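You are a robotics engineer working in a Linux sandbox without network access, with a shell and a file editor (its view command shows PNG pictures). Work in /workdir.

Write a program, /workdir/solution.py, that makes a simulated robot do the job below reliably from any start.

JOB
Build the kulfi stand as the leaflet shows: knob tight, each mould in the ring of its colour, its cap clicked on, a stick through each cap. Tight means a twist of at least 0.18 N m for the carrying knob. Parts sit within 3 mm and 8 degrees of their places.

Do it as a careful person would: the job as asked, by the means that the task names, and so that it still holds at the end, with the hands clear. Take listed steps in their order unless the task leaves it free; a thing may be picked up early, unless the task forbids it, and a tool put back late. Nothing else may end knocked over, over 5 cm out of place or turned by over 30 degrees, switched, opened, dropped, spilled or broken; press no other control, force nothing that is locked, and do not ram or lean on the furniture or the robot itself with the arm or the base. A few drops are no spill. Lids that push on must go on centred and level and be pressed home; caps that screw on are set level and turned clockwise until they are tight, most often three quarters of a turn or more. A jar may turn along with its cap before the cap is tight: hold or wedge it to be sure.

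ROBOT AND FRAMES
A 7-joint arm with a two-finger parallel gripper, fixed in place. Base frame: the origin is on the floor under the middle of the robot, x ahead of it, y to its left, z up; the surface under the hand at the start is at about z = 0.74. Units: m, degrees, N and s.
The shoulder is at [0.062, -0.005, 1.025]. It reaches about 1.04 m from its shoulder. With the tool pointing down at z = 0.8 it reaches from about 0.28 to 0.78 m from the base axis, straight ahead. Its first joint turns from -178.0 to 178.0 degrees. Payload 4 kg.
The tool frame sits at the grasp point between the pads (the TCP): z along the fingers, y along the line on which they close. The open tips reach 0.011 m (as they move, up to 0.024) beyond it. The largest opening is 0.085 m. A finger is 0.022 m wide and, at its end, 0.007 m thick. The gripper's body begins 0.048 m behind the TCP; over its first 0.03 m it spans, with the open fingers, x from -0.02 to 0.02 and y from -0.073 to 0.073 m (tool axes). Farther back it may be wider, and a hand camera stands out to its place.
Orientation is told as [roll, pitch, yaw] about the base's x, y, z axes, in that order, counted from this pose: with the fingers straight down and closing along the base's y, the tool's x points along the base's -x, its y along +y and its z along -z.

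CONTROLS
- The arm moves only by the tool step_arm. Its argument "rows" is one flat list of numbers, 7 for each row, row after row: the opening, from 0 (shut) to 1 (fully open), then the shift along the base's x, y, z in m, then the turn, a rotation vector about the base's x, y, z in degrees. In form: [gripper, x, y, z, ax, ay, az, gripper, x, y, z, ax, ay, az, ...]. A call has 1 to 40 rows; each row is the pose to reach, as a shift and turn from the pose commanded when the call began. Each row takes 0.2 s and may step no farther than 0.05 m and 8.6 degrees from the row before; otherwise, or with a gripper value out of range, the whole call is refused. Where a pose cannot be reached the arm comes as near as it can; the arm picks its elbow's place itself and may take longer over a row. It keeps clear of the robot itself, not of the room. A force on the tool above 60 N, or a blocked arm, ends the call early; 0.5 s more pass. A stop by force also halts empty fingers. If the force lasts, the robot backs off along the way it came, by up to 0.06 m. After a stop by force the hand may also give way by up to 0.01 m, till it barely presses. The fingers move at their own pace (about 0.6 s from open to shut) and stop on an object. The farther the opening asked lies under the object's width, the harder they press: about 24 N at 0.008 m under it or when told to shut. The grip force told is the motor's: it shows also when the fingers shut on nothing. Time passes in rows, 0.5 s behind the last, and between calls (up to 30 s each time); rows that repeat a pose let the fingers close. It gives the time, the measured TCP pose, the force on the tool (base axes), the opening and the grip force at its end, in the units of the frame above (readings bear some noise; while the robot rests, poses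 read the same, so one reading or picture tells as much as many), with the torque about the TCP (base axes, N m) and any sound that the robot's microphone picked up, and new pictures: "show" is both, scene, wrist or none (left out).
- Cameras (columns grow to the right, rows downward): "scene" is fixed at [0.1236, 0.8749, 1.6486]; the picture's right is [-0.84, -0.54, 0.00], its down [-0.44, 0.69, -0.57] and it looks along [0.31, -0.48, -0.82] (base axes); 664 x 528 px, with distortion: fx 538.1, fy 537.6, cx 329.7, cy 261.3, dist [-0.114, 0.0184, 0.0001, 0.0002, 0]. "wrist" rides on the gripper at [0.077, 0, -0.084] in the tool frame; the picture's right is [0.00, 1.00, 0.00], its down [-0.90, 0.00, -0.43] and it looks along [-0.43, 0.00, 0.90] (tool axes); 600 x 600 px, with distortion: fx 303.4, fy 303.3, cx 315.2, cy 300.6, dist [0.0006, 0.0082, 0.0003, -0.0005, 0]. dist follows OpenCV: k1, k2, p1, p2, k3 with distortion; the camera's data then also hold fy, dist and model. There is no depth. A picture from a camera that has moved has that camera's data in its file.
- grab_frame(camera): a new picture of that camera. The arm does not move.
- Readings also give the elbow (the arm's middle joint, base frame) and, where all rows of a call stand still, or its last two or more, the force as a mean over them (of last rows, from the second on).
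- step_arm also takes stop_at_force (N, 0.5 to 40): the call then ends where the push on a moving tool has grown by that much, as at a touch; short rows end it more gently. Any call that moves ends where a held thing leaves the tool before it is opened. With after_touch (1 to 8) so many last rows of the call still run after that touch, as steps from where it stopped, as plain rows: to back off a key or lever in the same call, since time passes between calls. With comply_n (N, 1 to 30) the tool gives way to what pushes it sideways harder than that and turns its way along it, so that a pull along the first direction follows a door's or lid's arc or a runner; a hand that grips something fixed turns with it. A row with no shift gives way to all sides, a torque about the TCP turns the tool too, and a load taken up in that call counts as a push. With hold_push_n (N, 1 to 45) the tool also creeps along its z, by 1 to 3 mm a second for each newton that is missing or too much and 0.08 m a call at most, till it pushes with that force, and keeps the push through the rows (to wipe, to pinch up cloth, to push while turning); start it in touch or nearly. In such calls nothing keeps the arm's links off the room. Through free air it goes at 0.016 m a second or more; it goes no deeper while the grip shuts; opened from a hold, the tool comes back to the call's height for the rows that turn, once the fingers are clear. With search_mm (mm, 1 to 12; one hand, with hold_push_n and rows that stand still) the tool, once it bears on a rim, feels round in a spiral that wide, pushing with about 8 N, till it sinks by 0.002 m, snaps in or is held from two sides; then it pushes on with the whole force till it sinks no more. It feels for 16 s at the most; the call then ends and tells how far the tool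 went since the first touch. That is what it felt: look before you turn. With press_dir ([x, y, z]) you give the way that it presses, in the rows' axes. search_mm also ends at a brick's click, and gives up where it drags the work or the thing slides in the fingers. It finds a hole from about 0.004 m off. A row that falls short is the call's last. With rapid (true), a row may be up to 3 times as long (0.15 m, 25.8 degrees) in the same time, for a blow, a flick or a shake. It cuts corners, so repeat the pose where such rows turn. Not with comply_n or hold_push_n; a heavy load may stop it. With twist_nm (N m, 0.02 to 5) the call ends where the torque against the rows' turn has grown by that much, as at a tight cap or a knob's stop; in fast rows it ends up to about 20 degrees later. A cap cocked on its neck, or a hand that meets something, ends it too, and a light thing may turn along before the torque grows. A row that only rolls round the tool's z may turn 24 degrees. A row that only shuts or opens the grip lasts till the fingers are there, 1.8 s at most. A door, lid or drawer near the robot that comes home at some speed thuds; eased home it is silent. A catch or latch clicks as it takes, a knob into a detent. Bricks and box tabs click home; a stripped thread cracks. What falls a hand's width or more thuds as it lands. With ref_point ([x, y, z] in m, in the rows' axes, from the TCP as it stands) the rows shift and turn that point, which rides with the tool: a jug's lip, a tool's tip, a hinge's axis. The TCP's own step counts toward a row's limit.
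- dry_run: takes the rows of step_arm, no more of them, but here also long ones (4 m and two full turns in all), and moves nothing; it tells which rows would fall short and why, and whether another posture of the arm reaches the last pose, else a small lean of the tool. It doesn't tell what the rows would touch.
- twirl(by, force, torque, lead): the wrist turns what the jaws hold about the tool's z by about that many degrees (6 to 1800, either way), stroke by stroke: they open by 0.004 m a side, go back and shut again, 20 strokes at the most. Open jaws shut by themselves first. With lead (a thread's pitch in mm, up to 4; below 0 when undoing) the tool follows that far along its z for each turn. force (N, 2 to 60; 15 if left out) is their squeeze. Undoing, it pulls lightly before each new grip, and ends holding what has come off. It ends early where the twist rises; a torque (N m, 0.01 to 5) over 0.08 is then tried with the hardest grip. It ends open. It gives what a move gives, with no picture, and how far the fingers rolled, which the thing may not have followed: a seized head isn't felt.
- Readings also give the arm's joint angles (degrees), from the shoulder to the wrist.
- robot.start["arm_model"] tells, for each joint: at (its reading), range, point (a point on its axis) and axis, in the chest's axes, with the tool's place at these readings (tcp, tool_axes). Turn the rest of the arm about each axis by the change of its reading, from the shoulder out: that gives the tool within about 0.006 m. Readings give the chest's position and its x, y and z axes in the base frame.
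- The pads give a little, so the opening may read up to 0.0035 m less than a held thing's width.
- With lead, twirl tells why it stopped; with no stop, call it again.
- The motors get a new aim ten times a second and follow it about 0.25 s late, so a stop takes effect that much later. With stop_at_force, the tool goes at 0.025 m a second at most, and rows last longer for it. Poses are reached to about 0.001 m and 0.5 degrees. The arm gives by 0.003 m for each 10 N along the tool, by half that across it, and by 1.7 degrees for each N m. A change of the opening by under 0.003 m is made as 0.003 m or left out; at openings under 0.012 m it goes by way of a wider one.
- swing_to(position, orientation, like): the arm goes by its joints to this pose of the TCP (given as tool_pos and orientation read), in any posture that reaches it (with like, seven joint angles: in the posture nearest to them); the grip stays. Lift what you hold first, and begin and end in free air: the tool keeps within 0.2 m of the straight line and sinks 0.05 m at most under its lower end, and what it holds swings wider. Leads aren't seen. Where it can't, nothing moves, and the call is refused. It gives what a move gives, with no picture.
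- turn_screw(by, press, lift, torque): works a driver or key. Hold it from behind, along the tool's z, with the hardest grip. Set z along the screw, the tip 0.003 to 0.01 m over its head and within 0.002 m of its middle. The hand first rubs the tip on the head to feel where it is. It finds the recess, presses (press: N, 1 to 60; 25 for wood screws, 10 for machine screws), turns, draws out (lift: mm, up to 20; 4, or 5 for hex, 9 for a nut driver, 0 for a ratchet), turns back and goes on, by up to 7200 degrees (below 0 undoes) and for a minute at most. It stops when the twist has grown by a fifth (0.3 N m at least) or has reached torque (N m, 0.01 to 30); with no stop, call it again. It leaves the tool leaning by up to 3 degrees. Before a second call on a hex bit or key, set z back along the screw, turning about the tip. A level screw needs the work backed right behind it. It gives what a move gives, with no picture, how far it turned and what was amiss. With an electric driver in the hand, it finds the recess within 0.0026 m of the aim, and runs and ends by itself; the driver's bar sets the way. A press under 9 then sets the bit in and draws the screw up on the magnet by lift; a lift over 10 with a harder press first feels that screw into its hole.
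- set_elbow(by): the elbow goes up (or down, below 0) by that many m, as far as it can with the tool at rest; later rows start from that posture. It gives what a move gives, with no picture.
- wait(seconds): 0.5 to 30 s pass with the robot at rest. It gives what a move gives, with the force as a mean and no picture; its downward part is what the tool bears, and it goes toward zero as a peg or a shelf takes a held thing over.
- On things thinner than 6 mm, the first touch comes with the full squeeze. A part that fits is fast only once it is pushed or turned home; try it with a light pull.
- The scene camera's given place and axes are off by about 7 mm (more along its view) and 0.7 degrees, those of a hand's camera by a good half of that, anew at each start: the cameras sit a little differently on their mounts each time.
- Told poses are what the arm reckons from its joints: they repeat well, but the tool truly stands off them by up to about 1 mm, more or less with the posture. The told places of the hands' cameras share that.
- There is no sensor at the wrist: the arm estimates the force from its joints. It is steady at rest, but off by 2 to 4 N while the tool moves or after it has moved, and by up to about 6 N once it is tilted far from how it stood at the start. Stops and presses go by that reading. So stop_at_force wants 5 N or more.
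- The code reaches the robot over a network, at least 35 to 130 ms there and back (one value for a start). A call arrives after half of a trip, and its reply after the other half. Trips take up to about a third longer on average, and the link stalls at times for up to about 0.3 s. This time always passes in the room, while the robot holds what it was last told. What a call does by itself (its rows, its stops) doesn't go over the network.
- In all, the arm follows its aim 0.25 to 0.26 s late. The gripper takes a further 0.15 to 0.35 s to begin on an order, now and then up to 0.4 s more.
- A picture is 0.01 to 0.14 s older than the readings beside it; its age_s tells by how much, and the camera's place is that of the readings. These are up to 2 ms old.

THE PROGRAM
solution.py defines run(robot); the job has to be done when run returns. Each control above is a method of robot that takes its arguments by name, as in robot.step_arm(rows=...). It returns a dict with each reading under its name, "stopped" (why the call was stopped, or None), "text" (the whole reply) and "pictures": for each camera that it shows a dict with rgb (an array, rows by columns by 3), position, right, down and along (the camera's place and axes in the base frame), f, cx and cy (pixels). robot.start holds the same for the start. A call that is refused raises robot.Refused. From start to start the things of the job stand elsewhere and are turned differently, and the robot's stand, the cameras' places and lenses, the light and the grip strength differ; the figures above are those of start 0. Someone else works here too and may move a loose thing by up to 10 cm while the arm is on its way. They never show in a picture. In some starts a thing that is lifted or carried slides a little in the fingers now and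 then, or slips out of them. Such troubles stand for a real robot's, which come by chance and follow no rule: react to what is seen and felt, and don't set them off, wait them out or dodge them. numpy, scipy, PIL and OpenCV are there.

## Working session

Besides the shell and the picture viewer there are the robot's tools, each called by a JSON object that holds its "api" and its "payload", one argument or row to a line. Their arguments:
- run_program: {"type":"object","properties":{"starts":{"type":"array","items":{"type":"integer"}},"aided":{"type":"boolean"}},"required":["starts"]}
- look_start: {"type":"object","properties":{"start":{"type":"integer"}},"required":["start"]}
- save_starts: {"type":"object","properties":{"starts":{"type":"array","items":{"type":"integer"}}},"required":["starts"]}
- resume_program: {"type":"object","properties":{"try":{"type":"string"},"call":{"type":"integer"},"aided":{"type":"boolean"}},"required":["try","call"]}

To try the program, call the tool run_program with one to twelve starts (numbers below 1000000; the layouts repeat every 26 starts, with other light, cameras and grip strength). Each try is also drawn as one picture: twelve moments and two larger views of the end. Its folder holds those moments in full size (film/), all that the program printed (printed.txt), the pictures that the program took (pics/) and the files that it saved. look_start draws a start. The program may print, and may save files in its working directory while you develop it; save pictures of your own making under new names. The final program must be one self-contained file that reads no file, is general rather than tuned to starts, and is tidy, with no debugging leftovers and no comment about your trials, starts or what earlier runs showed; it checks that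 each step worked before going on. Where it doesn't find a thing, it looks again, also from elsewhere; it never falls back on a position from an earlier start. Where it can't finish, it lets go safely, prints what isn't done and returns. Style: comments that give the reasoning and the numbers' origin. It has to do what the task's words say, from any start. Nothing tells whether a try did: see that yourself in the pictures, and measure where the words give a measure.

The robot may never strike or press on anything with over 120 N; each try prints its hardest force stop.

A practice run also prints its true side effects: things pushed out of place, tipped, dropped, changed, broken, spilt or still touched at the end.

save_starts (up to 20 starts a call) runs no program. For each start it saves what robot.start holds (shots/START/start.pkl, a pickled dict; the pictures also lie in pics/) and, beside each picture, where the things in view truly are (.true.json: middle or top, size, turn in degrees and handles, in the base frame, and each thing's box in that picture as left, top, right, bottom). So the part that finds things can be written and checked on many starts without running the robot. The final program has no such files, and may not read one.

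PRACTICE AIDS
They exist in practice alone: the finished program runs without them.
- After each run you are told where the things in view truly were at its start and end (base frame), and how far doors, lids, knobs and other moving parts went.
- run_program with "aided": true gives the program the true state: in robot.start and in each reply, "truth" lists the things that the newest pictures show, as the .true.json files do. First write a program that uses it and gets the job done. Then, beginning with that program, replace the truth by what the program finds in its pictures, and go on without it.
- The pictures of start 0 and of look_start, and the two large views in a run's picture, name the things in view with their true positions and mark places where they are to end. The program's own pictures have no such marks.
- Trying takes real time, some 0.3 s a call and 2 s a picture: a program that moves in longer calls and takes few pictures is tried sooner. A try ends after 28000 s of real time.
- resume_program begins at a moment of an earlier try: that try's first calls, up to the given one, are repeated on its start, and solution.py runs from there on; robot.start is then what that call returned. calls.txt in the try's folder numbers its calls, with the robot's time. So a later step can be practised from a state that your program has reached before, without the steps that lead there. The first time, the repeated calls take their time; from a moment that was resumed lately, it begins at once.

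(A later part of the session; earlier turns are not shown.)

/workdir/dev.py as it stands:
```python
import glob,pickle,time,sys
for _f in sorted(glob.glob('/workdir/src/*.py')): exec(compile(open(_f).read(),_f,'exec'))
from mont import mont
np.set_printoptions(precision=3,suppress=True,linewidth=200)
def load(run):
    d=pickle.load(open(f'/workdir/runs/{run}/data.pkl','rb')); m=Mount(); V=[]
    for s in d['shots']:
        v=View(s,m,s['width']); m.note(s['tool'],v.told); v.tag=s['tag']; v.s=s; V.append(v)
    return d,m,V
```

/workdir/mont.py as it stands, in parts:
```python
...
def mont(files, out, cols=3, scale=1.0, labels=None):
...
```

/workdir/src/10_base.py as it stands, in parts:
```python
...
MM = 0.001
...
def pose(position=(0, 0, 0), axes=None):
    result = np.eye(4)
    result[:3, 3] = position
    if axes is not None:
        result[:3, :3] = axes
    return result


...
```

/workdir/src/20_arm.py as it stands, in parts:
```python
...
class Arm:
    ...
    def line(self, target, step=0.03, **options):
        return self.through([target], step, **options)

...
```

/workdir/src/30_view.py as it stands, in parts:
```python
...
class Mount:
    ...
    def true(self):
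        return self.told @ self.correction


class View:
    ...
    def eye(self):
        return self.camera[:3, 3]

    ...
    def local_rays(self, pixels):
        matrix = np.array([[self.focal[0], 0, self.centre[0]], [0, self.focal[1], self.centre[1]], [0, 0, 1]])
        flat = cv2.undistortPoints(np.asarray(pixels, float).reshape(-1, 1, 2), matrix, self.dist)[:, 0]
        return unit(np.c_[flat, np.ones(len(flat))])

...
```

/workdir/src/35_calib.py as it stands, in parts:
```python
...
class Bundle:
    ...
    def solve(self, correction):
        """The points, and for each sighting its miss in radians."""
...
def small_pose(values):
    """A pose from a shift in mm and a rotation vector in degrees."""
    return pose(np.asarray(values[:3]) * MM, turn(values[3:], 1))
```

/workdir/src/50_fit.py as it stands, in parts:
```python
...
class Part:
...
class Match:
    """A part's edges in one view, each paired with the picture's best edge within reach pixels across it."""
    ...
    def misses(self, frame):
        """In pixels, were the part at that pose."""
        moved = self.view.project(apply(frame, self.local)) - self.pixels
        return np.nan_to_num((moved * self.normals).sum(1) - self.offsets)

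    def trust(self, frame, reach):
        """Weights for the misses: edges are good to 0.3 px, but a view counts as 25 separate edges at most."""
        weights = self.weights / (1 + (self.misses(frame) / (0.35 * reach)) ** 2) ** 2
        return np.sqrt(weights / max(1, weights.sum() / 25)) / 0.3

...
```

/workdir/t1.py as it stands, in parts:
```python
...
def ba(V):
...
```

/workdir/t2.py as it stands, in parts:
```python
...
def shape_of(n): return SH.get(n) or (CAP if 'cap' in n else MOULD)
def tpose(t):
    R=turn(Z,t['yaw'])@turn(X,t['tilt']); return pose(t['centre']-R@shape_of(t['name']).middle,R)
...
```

```bash
cd /workdir && cat t1.py t2.py t3.py mont.py mock.py; ls runs runs/008_start0; cat t6.py
```

```text
from dev import *
def ba(V):
    t=time.time(); B=Bundle(V); x=np.zeros(6); keep=np.ones(len(B.track),bool)
    for lim in (20,4,1.5,1.0):
        P,r=B.solve(small_pose(x)); e=norm(r)*303
        worst=np.zeros(len(P)); np.maximum.at(worst,B.track,e); keep=(worst<lim)[B.track]
        R=least_squares(lambda x:(B.solve(small_pose(x))[1][keep]*303).ravel(),x,loss='soft_l1',f_scale=lim/5); x=R.x
    P,r=B.solve(small_pose(x)); e=norm(r)*303
    print(len(P),(worst<1).sum(),x,'sd',np.sqrt(np.diag(np.linalg.inv(R.jac.T@R.jac)))*0.3,'med',np.median(e).round(2),round(time.time()-t,1))
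    return x
if __name__=='__main__':
  for r in ('007_start18','007_start19'):
    d,m,V=load(r)
    ba(V[:10]); ba(V[10:22]); ba(V[22:31]); ba(V[:31])
from dev import *
CAL={'007_start18':[-2.52,4.946,2.435,-0.032,0.545,0.385],'007_start19':[5.507,0.617,-1.237,0.062,0.072,0.156]}
SH={'kulfi stand':STAND,'drip dish':DISH,'holder plate':PLATE,'spacer tube':SPACER,'carrying knob':KNOB,'bamboo stick':STICK}
def shape_of(n): return SH.get(n) or (CAP if 'cap' in n else MOULD)
def tpose(t):
    R=turn(Z,t['yaw'])@turn(X,t['tilt']); return pose(t['centre']-R@shape_of(t['name']).middle,R)
def overlay(v,shape,T,size=480,half=None,centre=None,gain=None,dots=True):
    c3=apply(T,shape.middle if centre is None else centre); c=v.project(c3)
    if not np.isfinite(c).all(): return np.zeros((size,size,3),np.uint8)
    h=(half or shape.bound*1.1)*v.focal[0]/norm(c3-v.eye); s=size/2/h
    M=np.array([[s,0,size/2-s*c[0]],[0,s,size/2-s*c[1]]])
    im=cv2.warpAffine(v.rgb[...,::-1],M,(size,size),flags=cv2.INTER_CUBIC)
    im=cv2.convertScaleAbs(im,alpha=gain or 230/max(np.percentile(im,95),30))
    p,a,o=shape.edges(apply(inverse(T),v.eye))
    if dots:
      for q,oo in zip(v.project(apply(T,p))*s+M[:,2],o):
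        if np.isfinite(q).all(): cv2.circle(im,(int(q[0]*16),int(q[1]*16)),18,(255,0,255) if oo else (255,255,0),-1,cv2.LINE_AA,4)
    return im
if __name__=='__main__':
    r='007_start18'; d,m,V=load(r); m.correction=small_pose(CAL[r]); ims=[]
    for n,h,c in (('kulfi stand',0.075,[0,0,.07]),('drip dish',None,None),('holder plate',None,None)):
        t=[t for t in d['truth'] if t['name']==n][0]
        ims+=[overlay(v,shape_of(n),tpose(t),half=h,centre=c) for v in V if v.tag==n]
    mont(ims,'v/a.png',4)
from t2 import *
def boxes(v,T,w,im,s,off,n=None):
    for c in Hand(w).corners()[:n]:
        q=(v.project(apply(T,c))-off+.5)*s-.5
        for i in range(8):
            for b in (1,2,4):
                if not i&b and np.isfinite(q[[i,i+b]]).all(): cv2.line(im,tuple((q[i]*16).astype(int)),tuple((q[i+b]*16).astype(int)),(0,255,255),1,cv2.LINE_AA,4)
ims=[]
r='007_start18'; d,m,V=load(r); m.correction=small_pose(CAL[r])
for v in V[-3:]:
    im=cv2.convertScaleAbs(cv2.resize(v.rgb[290:600,20:330,::-1],None,fx=2,fy=2,interpolation=cv2.INTER_CUBIC),alpha=2); boxes(v,v.tool,v.width,im,2,(20,290),12); ims.append(im)
for i in (13,23,19,4,7,21):
    d=pickle.load(open(f'shots/{i}/start.pkl','rb')); v=View(d['pictures']['scene'])
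    class Rb: start=d
    T=Arm(Rb).tool; c=v.project(apply(T,[0.02,0,-0.1])); h=int(0.14*538/norm(T[:3,3]+.1*Z-v.eye)); o=(c-h).astype(int)
    im=cv2.resize(cv2.copyMakeBorder(v.rgb,200,200,200,200,0)[o[1]+200:o[1]+200+2*h,o[0]+200:o[0]+200+2*h,::-1],(620,620),interpolation=cv2.INTER_CUBIC); im=cv2.convertScaleAbs(im,alpha=1.6)
    boxes(v,T,0.085,im,310/h,o); ims.append(im)
mont(ims[:6]+ims[6:9],'v/a.png',3,0.85)
import cv2, numpy as np, sys
def mont(files, out, cols=3, scale=1.0, labels=None):
    ims=[cv2.imread(f) if isinstance(f,str) else f for f in files]
    h=max(i.shape[0] for i in ims); w=max(i.shape[1] for i in ims)
    rows=(len(ims)+cols-1)//cols
    M=np.zeros((rows*h,cols*w,3),np.uint8)
    for k,i in enumerate(ims):
        r,c=divmod(k,cols); M[r*h:r*h+i.shape[0],c*w:c*w+i.shape[1]]=i
        if labels: cv2.putText(M,str(labels[k]),(c*w+5,r*h+22),0,0.7,(0,255,255),2)
    if scale!=1: M=cv2.resize(M,None,fx=scale,fy=scale,interpolation=cv2.INTER_AREA if scale<1 else cv2.INTER_CUBIC)
    cv2.imwrite(out,M)
if __name__=='__main__':
    mont(sys.argv[4:],sys.argv[1],int(sys.argv[2]),float(sys.argv[3]),[f.split('/')[-1][:-4] for f in sys.argv[4:]])
import pickle,json,sys,runpy,numpy as np,os
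from scipy.spatial.transform import Rotation as R
class Mock:
    class Refused(Exception): pass
    def __init__(s,i):
        s.start=pickle.load(open(f'/workdir/shots/{i}/start.pkl','rb'))
        s.start['truth']=json.load(open(f'/workdir/shots/{i}/pics/000_scene.true.json'))['things']
        s.cur=dict(s.start); s.minz=9
    def step_arm(s,rows,**k):
        r=np.reshape(rows,(-1,7)); c=s.cur=dict(s.cur)
        if (c["tool_pos"][2]+r[:,3]).min()<0.8: print(np.round(c["tool_pos"]+r[:,1:4],2).tolist())
        s.minz=min(s.minz,(c['tool_pos'][2]+r[:,3]).min())
        c['tool_pos']=list(c['tool_pos']+r[-1,1:4]); c['orientation']=list((R.from_rotvec(r[-1,4:],degrees=True)*R.from_euler('xyz',c['orientation'],degrees=True)).as_euler('xyz',degrees=True)); return c
    def swing_to(s,position,orientation,like):
        c=s.cur=dict(s.cur); c['tool_pos']=position; c['orientation']=orientation; return c
    def grab_frame(s,camera): return s.cur
if __name__=='__main__':
    g=runpy.run_path('/workdir/solution.py'); os.chdir('/tmp')
    for i in sys.argv[1:]:
        m=Mock(int(i)); g['run'](m); print(i,m.minz,len(pickle.load(open('data.pkl','rb'))['shots']))
runs:
002_start1
004_start0
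005_start19
006_start18
006_start19
006_start21
007_start18
007_start19
008_start0
008_start11
008_start14
008_start16
008_start20
008_start22
008_start23
008_start25
008_start3
008_start4
008_start5
008_start8

runs/008_start0:
calls.txt
data.pkl
film
film.png
pics
printed.txt
solution.py
from t2 import *
r='007_start19'; d,m,V=load(r); m.correction=small_pose(CAL[r]); K=Kinematics(d['start'])
P=[Part(t['name'],shape_of(t['name']),None,tpose(t)) for t in d['truth']]
pts=np.vstack([apply(p.pose,p.shape.surface) for p in P if 'stick' in p.name]); H=Hand(0.085)
for k in range(22,35):
    M=[Match(p,V[k],2) for p in P if 'cap' in p.name]; s=np.concatenate([x.support() for x in M])
    dd=np.array([H.distances(apply(inverse(T),pts)) for T in K.arc(V[k-1].tool,V[k].tool)]).min(0)
    print(k,'cap support %.2f'%(s.sum()/(len(s)+1)),'min dist to sticks on the way %.3f'%dd.min(),dd.argmin())
```

View /workdir/start0/pics/000_scene.png

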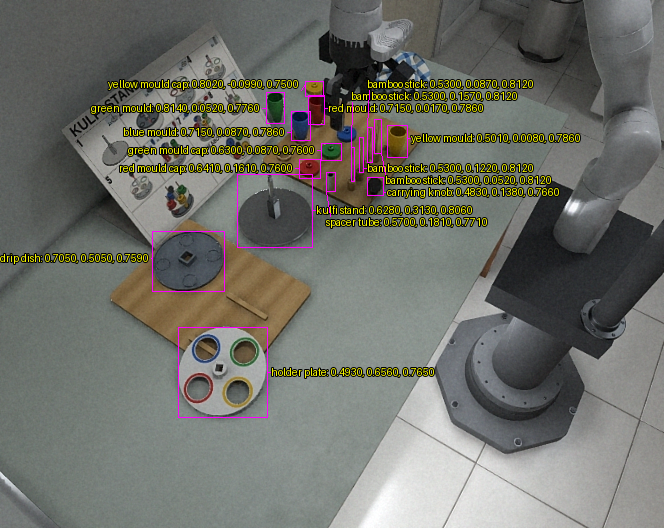

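View /workdir/start0/pics/000_wrist.png

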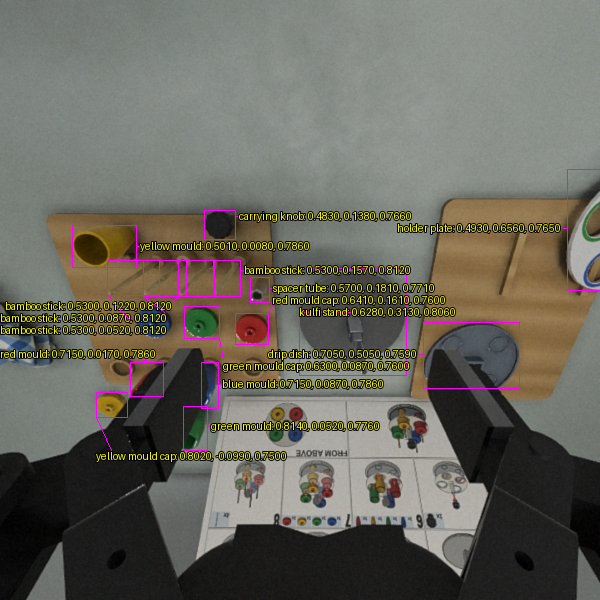

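```bash
cd /workdir && python3 -c "
from dev import *
d,m,V=load('008_start5')
mont([V[i].rgb[:500,:,::-1] for i in (1,2,3,6,7,8)],'v/a.png',3)
for t in d['truth']: print(t)
"
```

```text
{'name': 'kulfi stand', 'centre': [0.491, -0.477, 0.806], 'size': [0.16, 0.16, 0.133], 'yaw': -135.0, 'tilt': 0, 'foot_top_z': [0.74, 0.873]}
{'name': 'drip dish', 'centre': [0.682, -0.374, 0.759], 'size': [0.146, 0.146, 0.018], 'yaw': -135.0, 'tilt': 0, 'foot_top_z': [0.75, 0.768]}
{'name': 'holder plate', 'centre': [0.626, -0.169, 0.767], 'size': [0.16, 0.16, 0.019], 'yaw': -137.0, 'tilt': 0, 'foot_top_z': [0.758, 0.777]}
{'name': 'spacer tube', 'centre': [0.287, -0.58, 0.771], 'size': [0.018, 0.018, 0.043], 'yaw': 16.0, 'tilt': 0, 'foot_top_z': [0.75, 0.793]}
{'name': 'red mould', 'centre': [0.341, -0.741, 0.786], 'size': [0.041, 0.041, 0.072], 'yaw': -135.0, 'tilt': 0, 'foot_top_z': [0.75, 0.822]}
{'name': 'bamboo stick', 'centre': [0.309, -0.511, 0.812], 'size': [0.006, 0.006, 0.125], 'yaw': -135.0, 'tilt': 0, 'foot_top_z': [0.75, 0.875]}
{'name': 'yellow mould', 'centre': [0.366, -0.462, 0.758], 'size': [0.041, 0.041, 0.072], 'yaw': 170.0, 'tilt': 78, 'foot_top_z': [0.726, 0.79]}
{'name': 'bamboo stick', 'centre': [0.284, -0.536, 0.812], 'size': [0.006, 0.006, 0.125], 'yaw': -135.0, 'tilt': 0, 'foot_top_z': [0.75, 0.875]}
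{'name': 'green mould', 'centre': [0.397, -0.775, 0.776], 'size': [0.041, 0.041, 0.072], 'yaw': -13.0, 'tilt': 0, 'foot_top_z': [0.74, 0.812]}
{'name': 'bamboo stick', 'centre': [0.259, -0.561, 0.812], 'size': [0.006, 0.006, 0.125], 'yaw': -135.0, 'tilt': 0, 'foot_top_z': [0.75, 0.875]}
{'name': 'blue mould', 'centre': [0.41, -0.651, 0.786], 'size': [0.041, 0.041, 0.072], 'yaw': -83.0, 'tilt': 0, 'foot_top_z': [0.75, 0.822]}
{'name': 'bamboo stick', 'centre': [0.235, -0.586, 0.812], 'size': [0.006, 0.006, 0.125], 'yaw': -135.0, 'tilt': 0, 'foot_top_z': [0.75, 0.875]}
{'name': 'carrying knob', 'centre': [0.06, -0.728, 0.756], 'size': [0.034, 0.034, 0.032], 'yaw': 162.0, 'tilt': 180, 'foot_top_z': [0.74, 0.772]}
{'name': 'red mould cap', 'centre': [0.38, -0.582, 0.76], 'size': [0.048, 0.048, 0.02], 'yaw': -135.0, 'tilt': 0, 'foot_top_z': [0.75, 0.77]}
{'name': 'yellow mould cap', 'centre': [0.196, -0.761, 0.758], 'size': [0.048, 0.048, 0.02], 'yaw': -151.0, 'tilt': 23, 'foot_top_z': [0.737, 0.779]}
{'name': 'green mould cap', 'centre': [0.283, -0.668, 0.76], 'size': [0.048, 0.048, 0.02], 'yaw': 140.0, 'tilt': 0, 'foot_top_z': [0.75, 0.77]}
```

View /workdir/v/a.png

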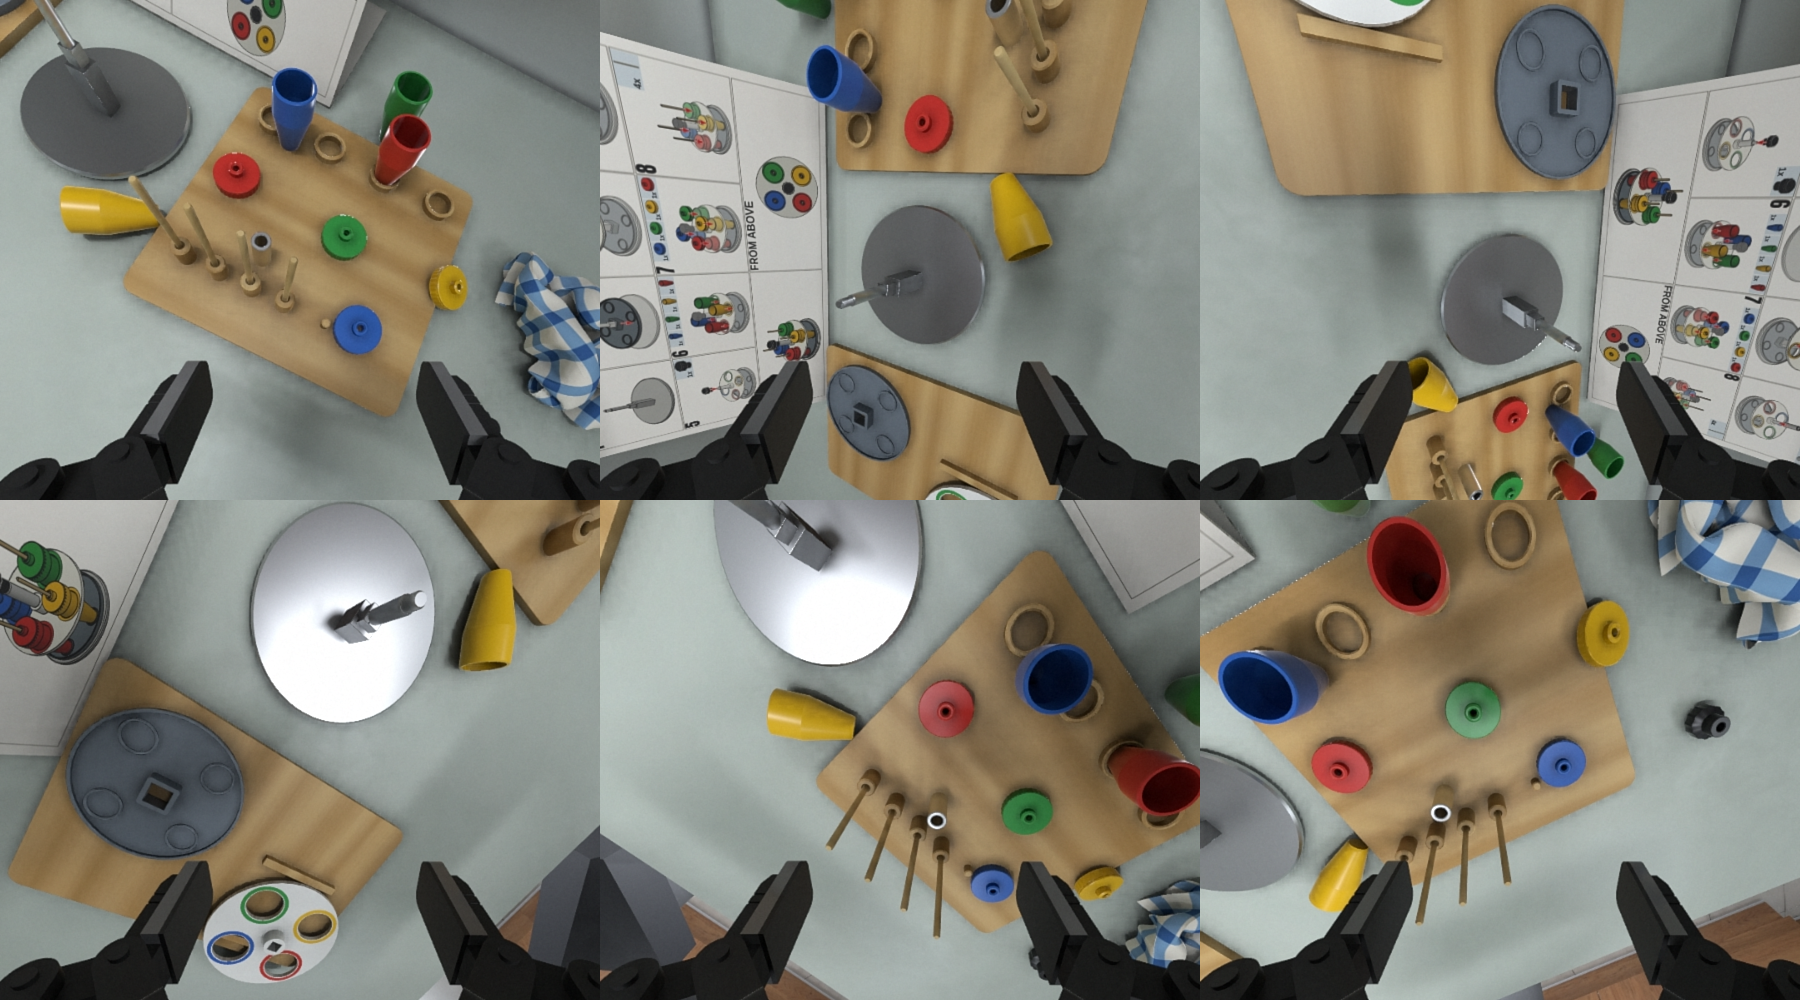

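```bash
cd /workdir && cat > t7.py <<'E'
from t1 import *
RUNS=['007_start18','007_start19']+['008_start%d'%i for i in (0,3,4,5,8,11,14,16,20,22,23,25)]
out={}; ims=[]
for r in RUNS:
    d,m,V=load(r); print(r,end=' '); V=V[:10]
    out[r]=ba(V)
    im=np.percentile([v.rgb for v in V],70,axis=0).astype(np.uint8)
    ims.append(im[325:465,130:500,::-1])
pickle.dump(out,open('v/ba.pkl','wb'))
mont(ims[:8],'v/a.png',2,2)
E
python3 t7.py
```

```text
007_start18 171 43 [-2.418  5.352  2.064  0.014  0.503  0.283] sd [0.51  0.327 0.528 0.04  0.067 0.042] med 20.94 0.9
007_start19 144 35 [ 5.83   0.878 -1.643  0.069  0.046  0.082] sd [0.338 0.302 0.285 0.038 0.051 0.036] med 22.74 0.8
008_start0 130 13 [-1.629  3.704  5.439  0.004 -0.001 -0.216] sd [0.742 0.629 0.434 0.091 0.096 0.064] med 50.94 0.9
008_start3 79 3 [-0.068 -3.403 -2.488 -0.278 -0.144  0.343] sd [1.13  0.861 0.503 0.111 0.168 0.086] med 54.79 0.8
008_start4 121 19 [ 1.668 -0.023 -9.433 -0.407 -0.306 -0.271] sd [0.485 0.458 0.387 0.06  0.062 0.046] med 28.63 0.9
008_start5 109 10 [-1.959 -2.974 -4.466  0.061  0.167 -0.161] sd [0.979 0.762 0.397 0.11  0.127 0.06 ] med 47.96 0.8
008_start8 80 10 [-5.845 -8.211  1.628 -1.014  0.484  0.082] sd [0.386 0.465 0.373 0.065 0.049 0.061] med 48.85 0.8
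008_start11 125 22 [-0.26   0.784  0.378 -0.307  0.359  0.207] sd [0.591 0.644 0.455 0.088 0.071 0.055] med 25.85 0.8
008_start14 124 12 [-3.475  1.741  0.723 -0.024  0.035  0.103] sd [0.864 0.649 0.511 0.091 0.111 0.056] med 55.27 0.9
008_start16 129 22 [-0.419  2.364 -0.85  -0.44   0.259 -0.23 ] sd [0.558 0.577 0.445 0.077 0.069 0.051] med 29.19 0.9
008_start20 93 12 [-4.542  1.195  0.751  0.328 -0.259  0.221] sd [0.794 0.952 0.548 0.136 0.101 0.081] med 53.8 0.8
008_start22 117 11 [-3.702  2.287  3.743  0.119  0.468  0.297] sd [0.854 0.673 0.361 0.098 0.113 0.06 ] med 36.23 1.0
008_start23 85 15 [-0.236  2.634 -0.055 -0.389  0.    -0.063] sd [0.532 0.536 0.328 0.078 0.074 0.047] med 44.1 0.7
008_start25 83 4 [-3.056  1.663 -0.019  0.334 -0.295  0.247] sd [1.459 1.338 1.526 0.302 0.181 0.201] med 58.27 0.8
```

View /workdir/v/a.png

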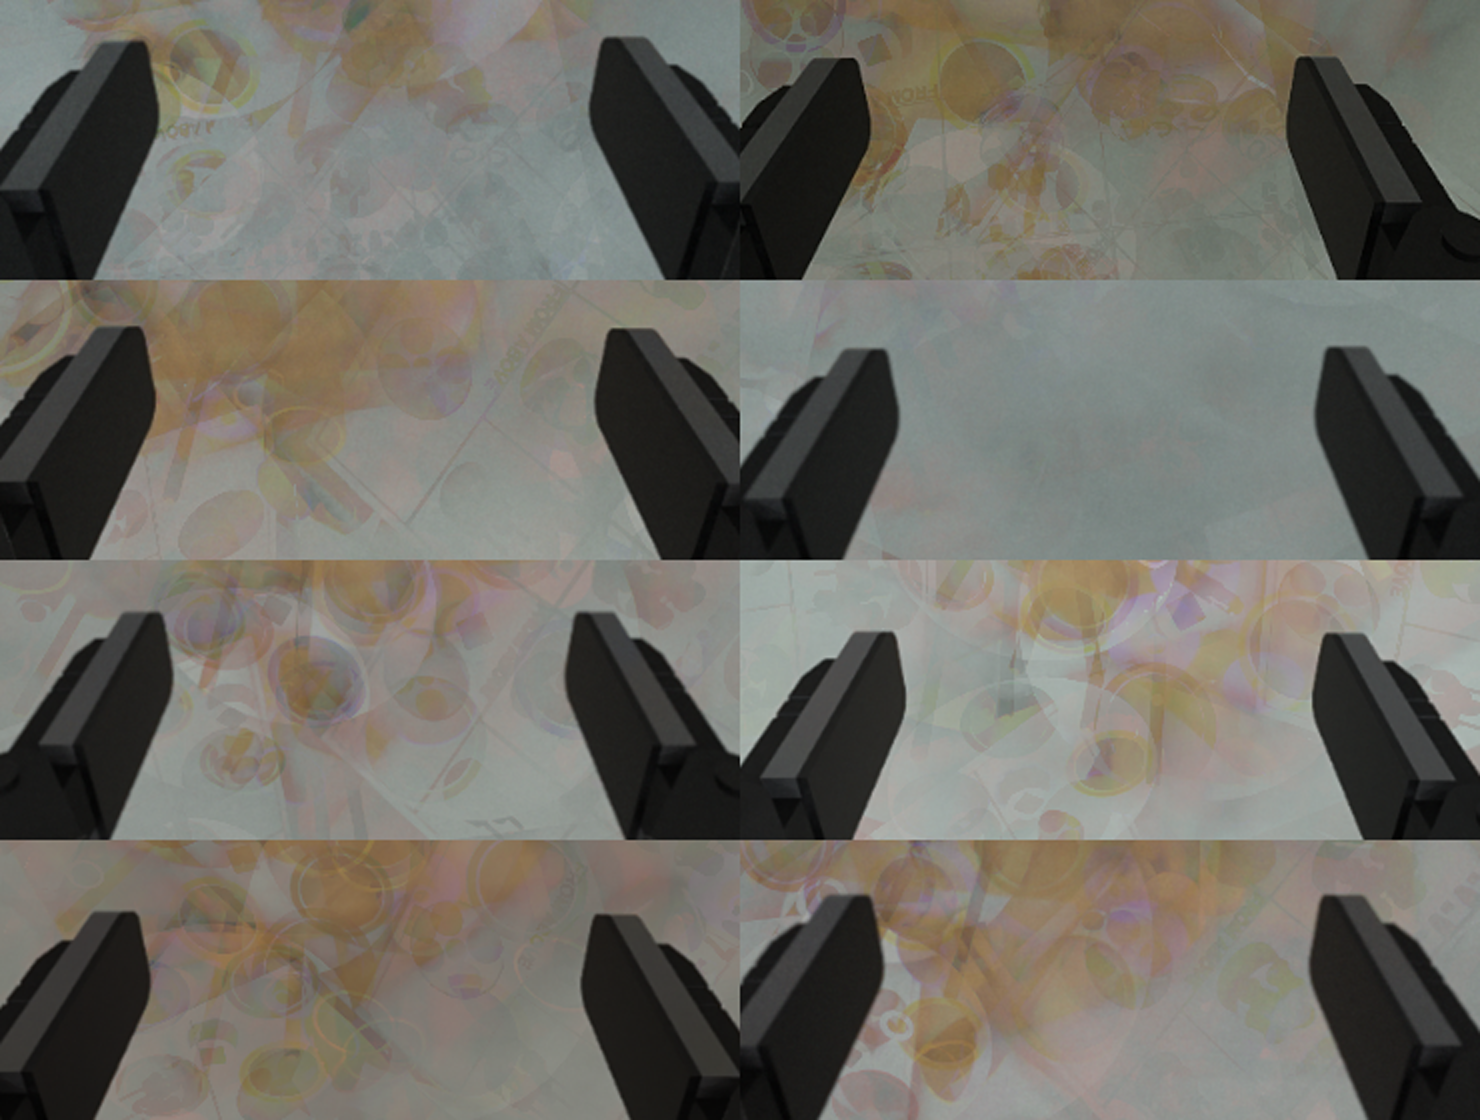

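```bash
cd /workdir && cat >> dev.py <<'E'
RUNS=['007_start18','007_start19']+['008_start%d'%i for i in (0,3,4,5,8,11,14,16,20,22,23,25)]
E
cat > t8.py <<'E'
from t2 import *
BA=pickle.load(open('v/ba.pkl','rb')); out={}
for r in RUNS:
    t0=time.time(); d,m,V=load(r); V=V[:31] if r<'008' else V[:10]; x=BA[r]; m.correction=small_pose(x)
    P=[Part(t['name'],shape_of(t['name']),None,tpose(t)) for t in d['truth'] if t['tilt']<2]
    ms=np.array([4,4,4,.5,.5,.5]); ps=np.array([2,2,2,1,1,1])
    for reach in (4,2.5,1.5):
        F=[Fit(p,V,ps,(reach,),[q for q in P if q is not p]) for p in P]; P=[f.part for f in F]
        H=np.eye(6); g=x/ms
        for p in P:
            M=[k for k in (Match(p,v,reach,[q for q in P if q is not p]) for v in V) if len(k.local)>5]
            def mis(y):
                m.correction=small_pose(x+y[:6]*ms); T=pose(p.middle)@small_pose(y[6:]*ps)@pose(-p.middle)@p.pose
                return np.concatenate([k.misses(T) for k in M])
            r0=mis(np.zeros(12)); w=np.concatenate([k.trust(p.pose,reach) for k in M])
            J=np.array([mis(1e-3*e)-r0 for e in np.eye(12)])*w/1e-3; r0=r0*w; m.correction=small_pose(x)
            A=J@J.T; b=J@r0; S=A[:6,6:]@np.linalg.inv(A[6:,6:]+np.eye(6))
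            H+=A[:6,:6]-S@A[6:,:6]; g=g+b[:6]-S@b[6:]
        x=x-np.linalg.solve(H,g)*ms; m.correction=small_pose(x)
    F=[Fit(p,V,ps,(2,1.5),[q for q in P if q is not p]) for p in P]
    E=np.array([f.part.middle-t['centre'] for f,t in zip(F,[t for t in d['truth'] if t['tilt']<2])])/MM
    print(r,x,np.sqrt(np.diag(np.linalg.inv(H)))[[0,3]]*ms[[0,3]],'err',E.mean(0).round(2),E.std(0).round(2),'sup %.2f'%np.mean([f.support for f in F]),round(time.time()-t0),flush=True)
    out[r]=x
pickle.dump(out,open('v/cal.pkl','wb'))
E
python3 t8.py
```

```text
007_start18 [-2.452  4.844  2.332 -0.039  0.529  0.351] [0.019 0.003] err [-0.25 -0.53 -0.05] [0.17 0.15 0.39] sup 0.67 11
007_start19 [ 5.682  0.773 -1.575  0.076  0.054  0.114] [0.02  0.003] err [-0.37  0.21 -0.8 ] [0.18 0.17 0.35] sup 0.71 12
008_start0 [-2.051  3.71   5.031  0.01   0.062 -0.201] [0.051 0.007] err [ 0.24 -0.29 -0.14] [0.13 0.17 0.63] sup 0.67 4
008_start3 [ 0.314 -2.422 -1.782 -0.139 -0.223  0.373] [0.036 0.007] err [-0.8  -0.36 -0.01] [0.24 0.41 0.7 ] sup 0.63 4
008_start4 [ 0.184  0.155 -9.605 -0.356 -0.141 -0.229] [0.052 0.008] err [ 0.    0.22 -0.29] [0.22 0.24 0.8 ] sup 0.67 4
008_start5 [-0.874 -2.68  -4.168  0.133  0.045 -0.168] [0.045 0.006] err [-0.84 -0.04 -0.28] [0.37 0.41 0.27] sup 0.72 3
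008_start8 [-5.118 -6.853  1.759 -0.82   0.429  0.011] [0.063 0.009] err [0.54 0.46 0.04] [0.43 0.97 1.2 ] sup 0.45 4
008_start11 [ 0.963  1.209  0.553 -0.209  0.227  0.06 ] [0.051 0.008] err [-0.41 -0.07 -0.57] [0.38 0.4  1.23] sup 0.64 4
008_start14 [-3.019  1.054  0.494 -0.115 -0.045  0.051] [0.046 0.007] err [ 0.35  1.37 -0.47] [0.47 0.31 0.79] sup 0.71 3
008_start16 [ 0.135  2.406 -0.807 -0.401  0.213 -0.326] [0.051 0.007] err [-0.09  0.33 -0.49] [0.13 0.21 1.21] sup 0.68 3
008_start20 [-3.992  0.346  0.432  0.195 -0.245  0.02 ] [0.054 0.009] err [-1.1   0.04 -0.36] [0.5  0.47 0.89] sup 0.55 4
008_start22 [-2.603  2.818  3.611  0.219  0.328  0.234] [0.048 0.006] err [0.28 0.37 0.09] [0.23 0.18 0.81] sup 0.69 3
008_start23 [-0.79   2.463  0.104 -0.405  0.096 -0.122] [0.051 0.007] err [-0.08 -0.2  -0.17] [0.19 0.19 0.43] sup 0.73 3
008_start25 [-4.077  0.471 -0.39   0.231 -0.196  0.256] [0.052 0.007] err [-0.32 -0.06 -0.21] [0.19 0.19 0.84] sup 0.63 3
```

```bash
cd /workdir && cat > t9.py <<'E'
from t2 import *
C=pickle.load(open('v/cal.pkl','rb'))
ims=[np.full((700,800,3),255,np.uint8) for _ in range(4)]
rng=np.random.default_rng(0)
for r in RUNS:
    d,m,V=load(r); V=V[:10]; m.correction=small_pose(C[r]); v=V[0]
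    g=np.percentile([v.rgb.max(2) for v in V],70,axis=0).astype(np.float32)
    G=cv2.resize(g,None,fx=4,fy=4,interpolation=cv2.INTER_LINEAR)
    hi=cv2.dilate(G,np.ones((17,17))); lo=cv2.erode(G,np.ones((17,17))); B=((G<(hi+lo)/2)).astype(np.uint8)
    e=(B!=cv2.erode(B,np.ones((2,2),np.uint8)))&(hi-lo>40)&(lo<70); y,x=np.nonzero(e); px=(np.c_[x,y]+.0)/4-.5
    rays=v.local_rays(px)@m.true[:3,:3].T; eye=m.true[:3,3]; col=tuple(int(c) for c in rng.integers(0,200,3))
    print(r,[round(v.width,4) for v in V[:4]],m.told[:3,3]*1000)
    for k,(ax,val,show,off,sc) in enumerate(((1,-.0426,[0,2],(0,-10),13),(1,.0426,[0,2],(0,-10),13),(0,.011,[1,2],(0,-10),6.5),(2,-.064,[1,0],(0,25),10))):
        P=(eye+rays*((val-eye[ax])/rays[:,[ax]]))[:,show]/MM
        q=((P-off)*[sc,-sc]+[400,350]).astype(int); ok=(q>=0).all(1)&(q<[800,700]).all(1); ims[k][q[ok,1],q[ok,0]]=col
        for t in range(-60,61,10):
            a=int((t-off[0])*sc+400); b=int(350-(t-off[1])*sc)
            cv2.line(ims[k],(a,0),(a,12),(0,0,0)); cv2.putText(ims[k],str(t),(a,25),0,.4,(0,0,0)); cv2.line(ims[k],(0,b),(12,b),(0,0,0)); cv2.putText(ims[k],str(t),(14,b),0,.4,(0,0,0))
mont(ims,'v/a.png',2)
E
python3 t9.py
```

```text
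007_start18 [0.0851, 0.0851, 0.0851, 0.0851] [ 77.559   0.986 -84.803]
007_start19 [0.0851, 0.0851, 0.0851, 0.0851] [ 77.561   1.03  -84.885]
008_start0 [0.0853, 0.0853, 0.0853, 0.0853] [ 77.592   1.07  -84.845]
008_start3 [0.0851, 0.0851, 0.0851, 0.0851] [ 77.515   1.108 -84.871]
008_start4 [0.0852, 0.0852, 0.0852, 0.0852] [ 77.458   1.089 -84.659]
008_start5 [0.0852, 0.0852, 0.0852, 0.0852] [ 77.571   1.088 -84.854]
008_start8 [0.0853, 0.0853, 0.0853, 0.0853] [ 77.556   1.011 -84.895]
008_start11 [0.0851, 0.0851, 0.0851, 0.0851] [ 77.623   1.046 -84.847]
008_start14 [0.0851, 0.0851, 0.0851, 0.0851] [ 77.573   1.003 -84.852]
008_start16 [0.0852, 0.0852, 0.0852, 0.0852] [ 77.582   1.036 -84.876]
008_start20 [0.0851, 0.0851, 0.0851, 0.0851] [ 77.619   0.963 -84.847]
008_start22 [0.0853, 0.0853, 0.0853, 0.0853] [ 77.582   1.033 -84.843]
008_start23 [0.085, 0.085, 0.085, 0.085] [ 77.564   1.138 -84.908]
008_start25 [0.0853, 0.0853, 0.0853, 0.0853] [ 77.606   1.078 -84.852]
```

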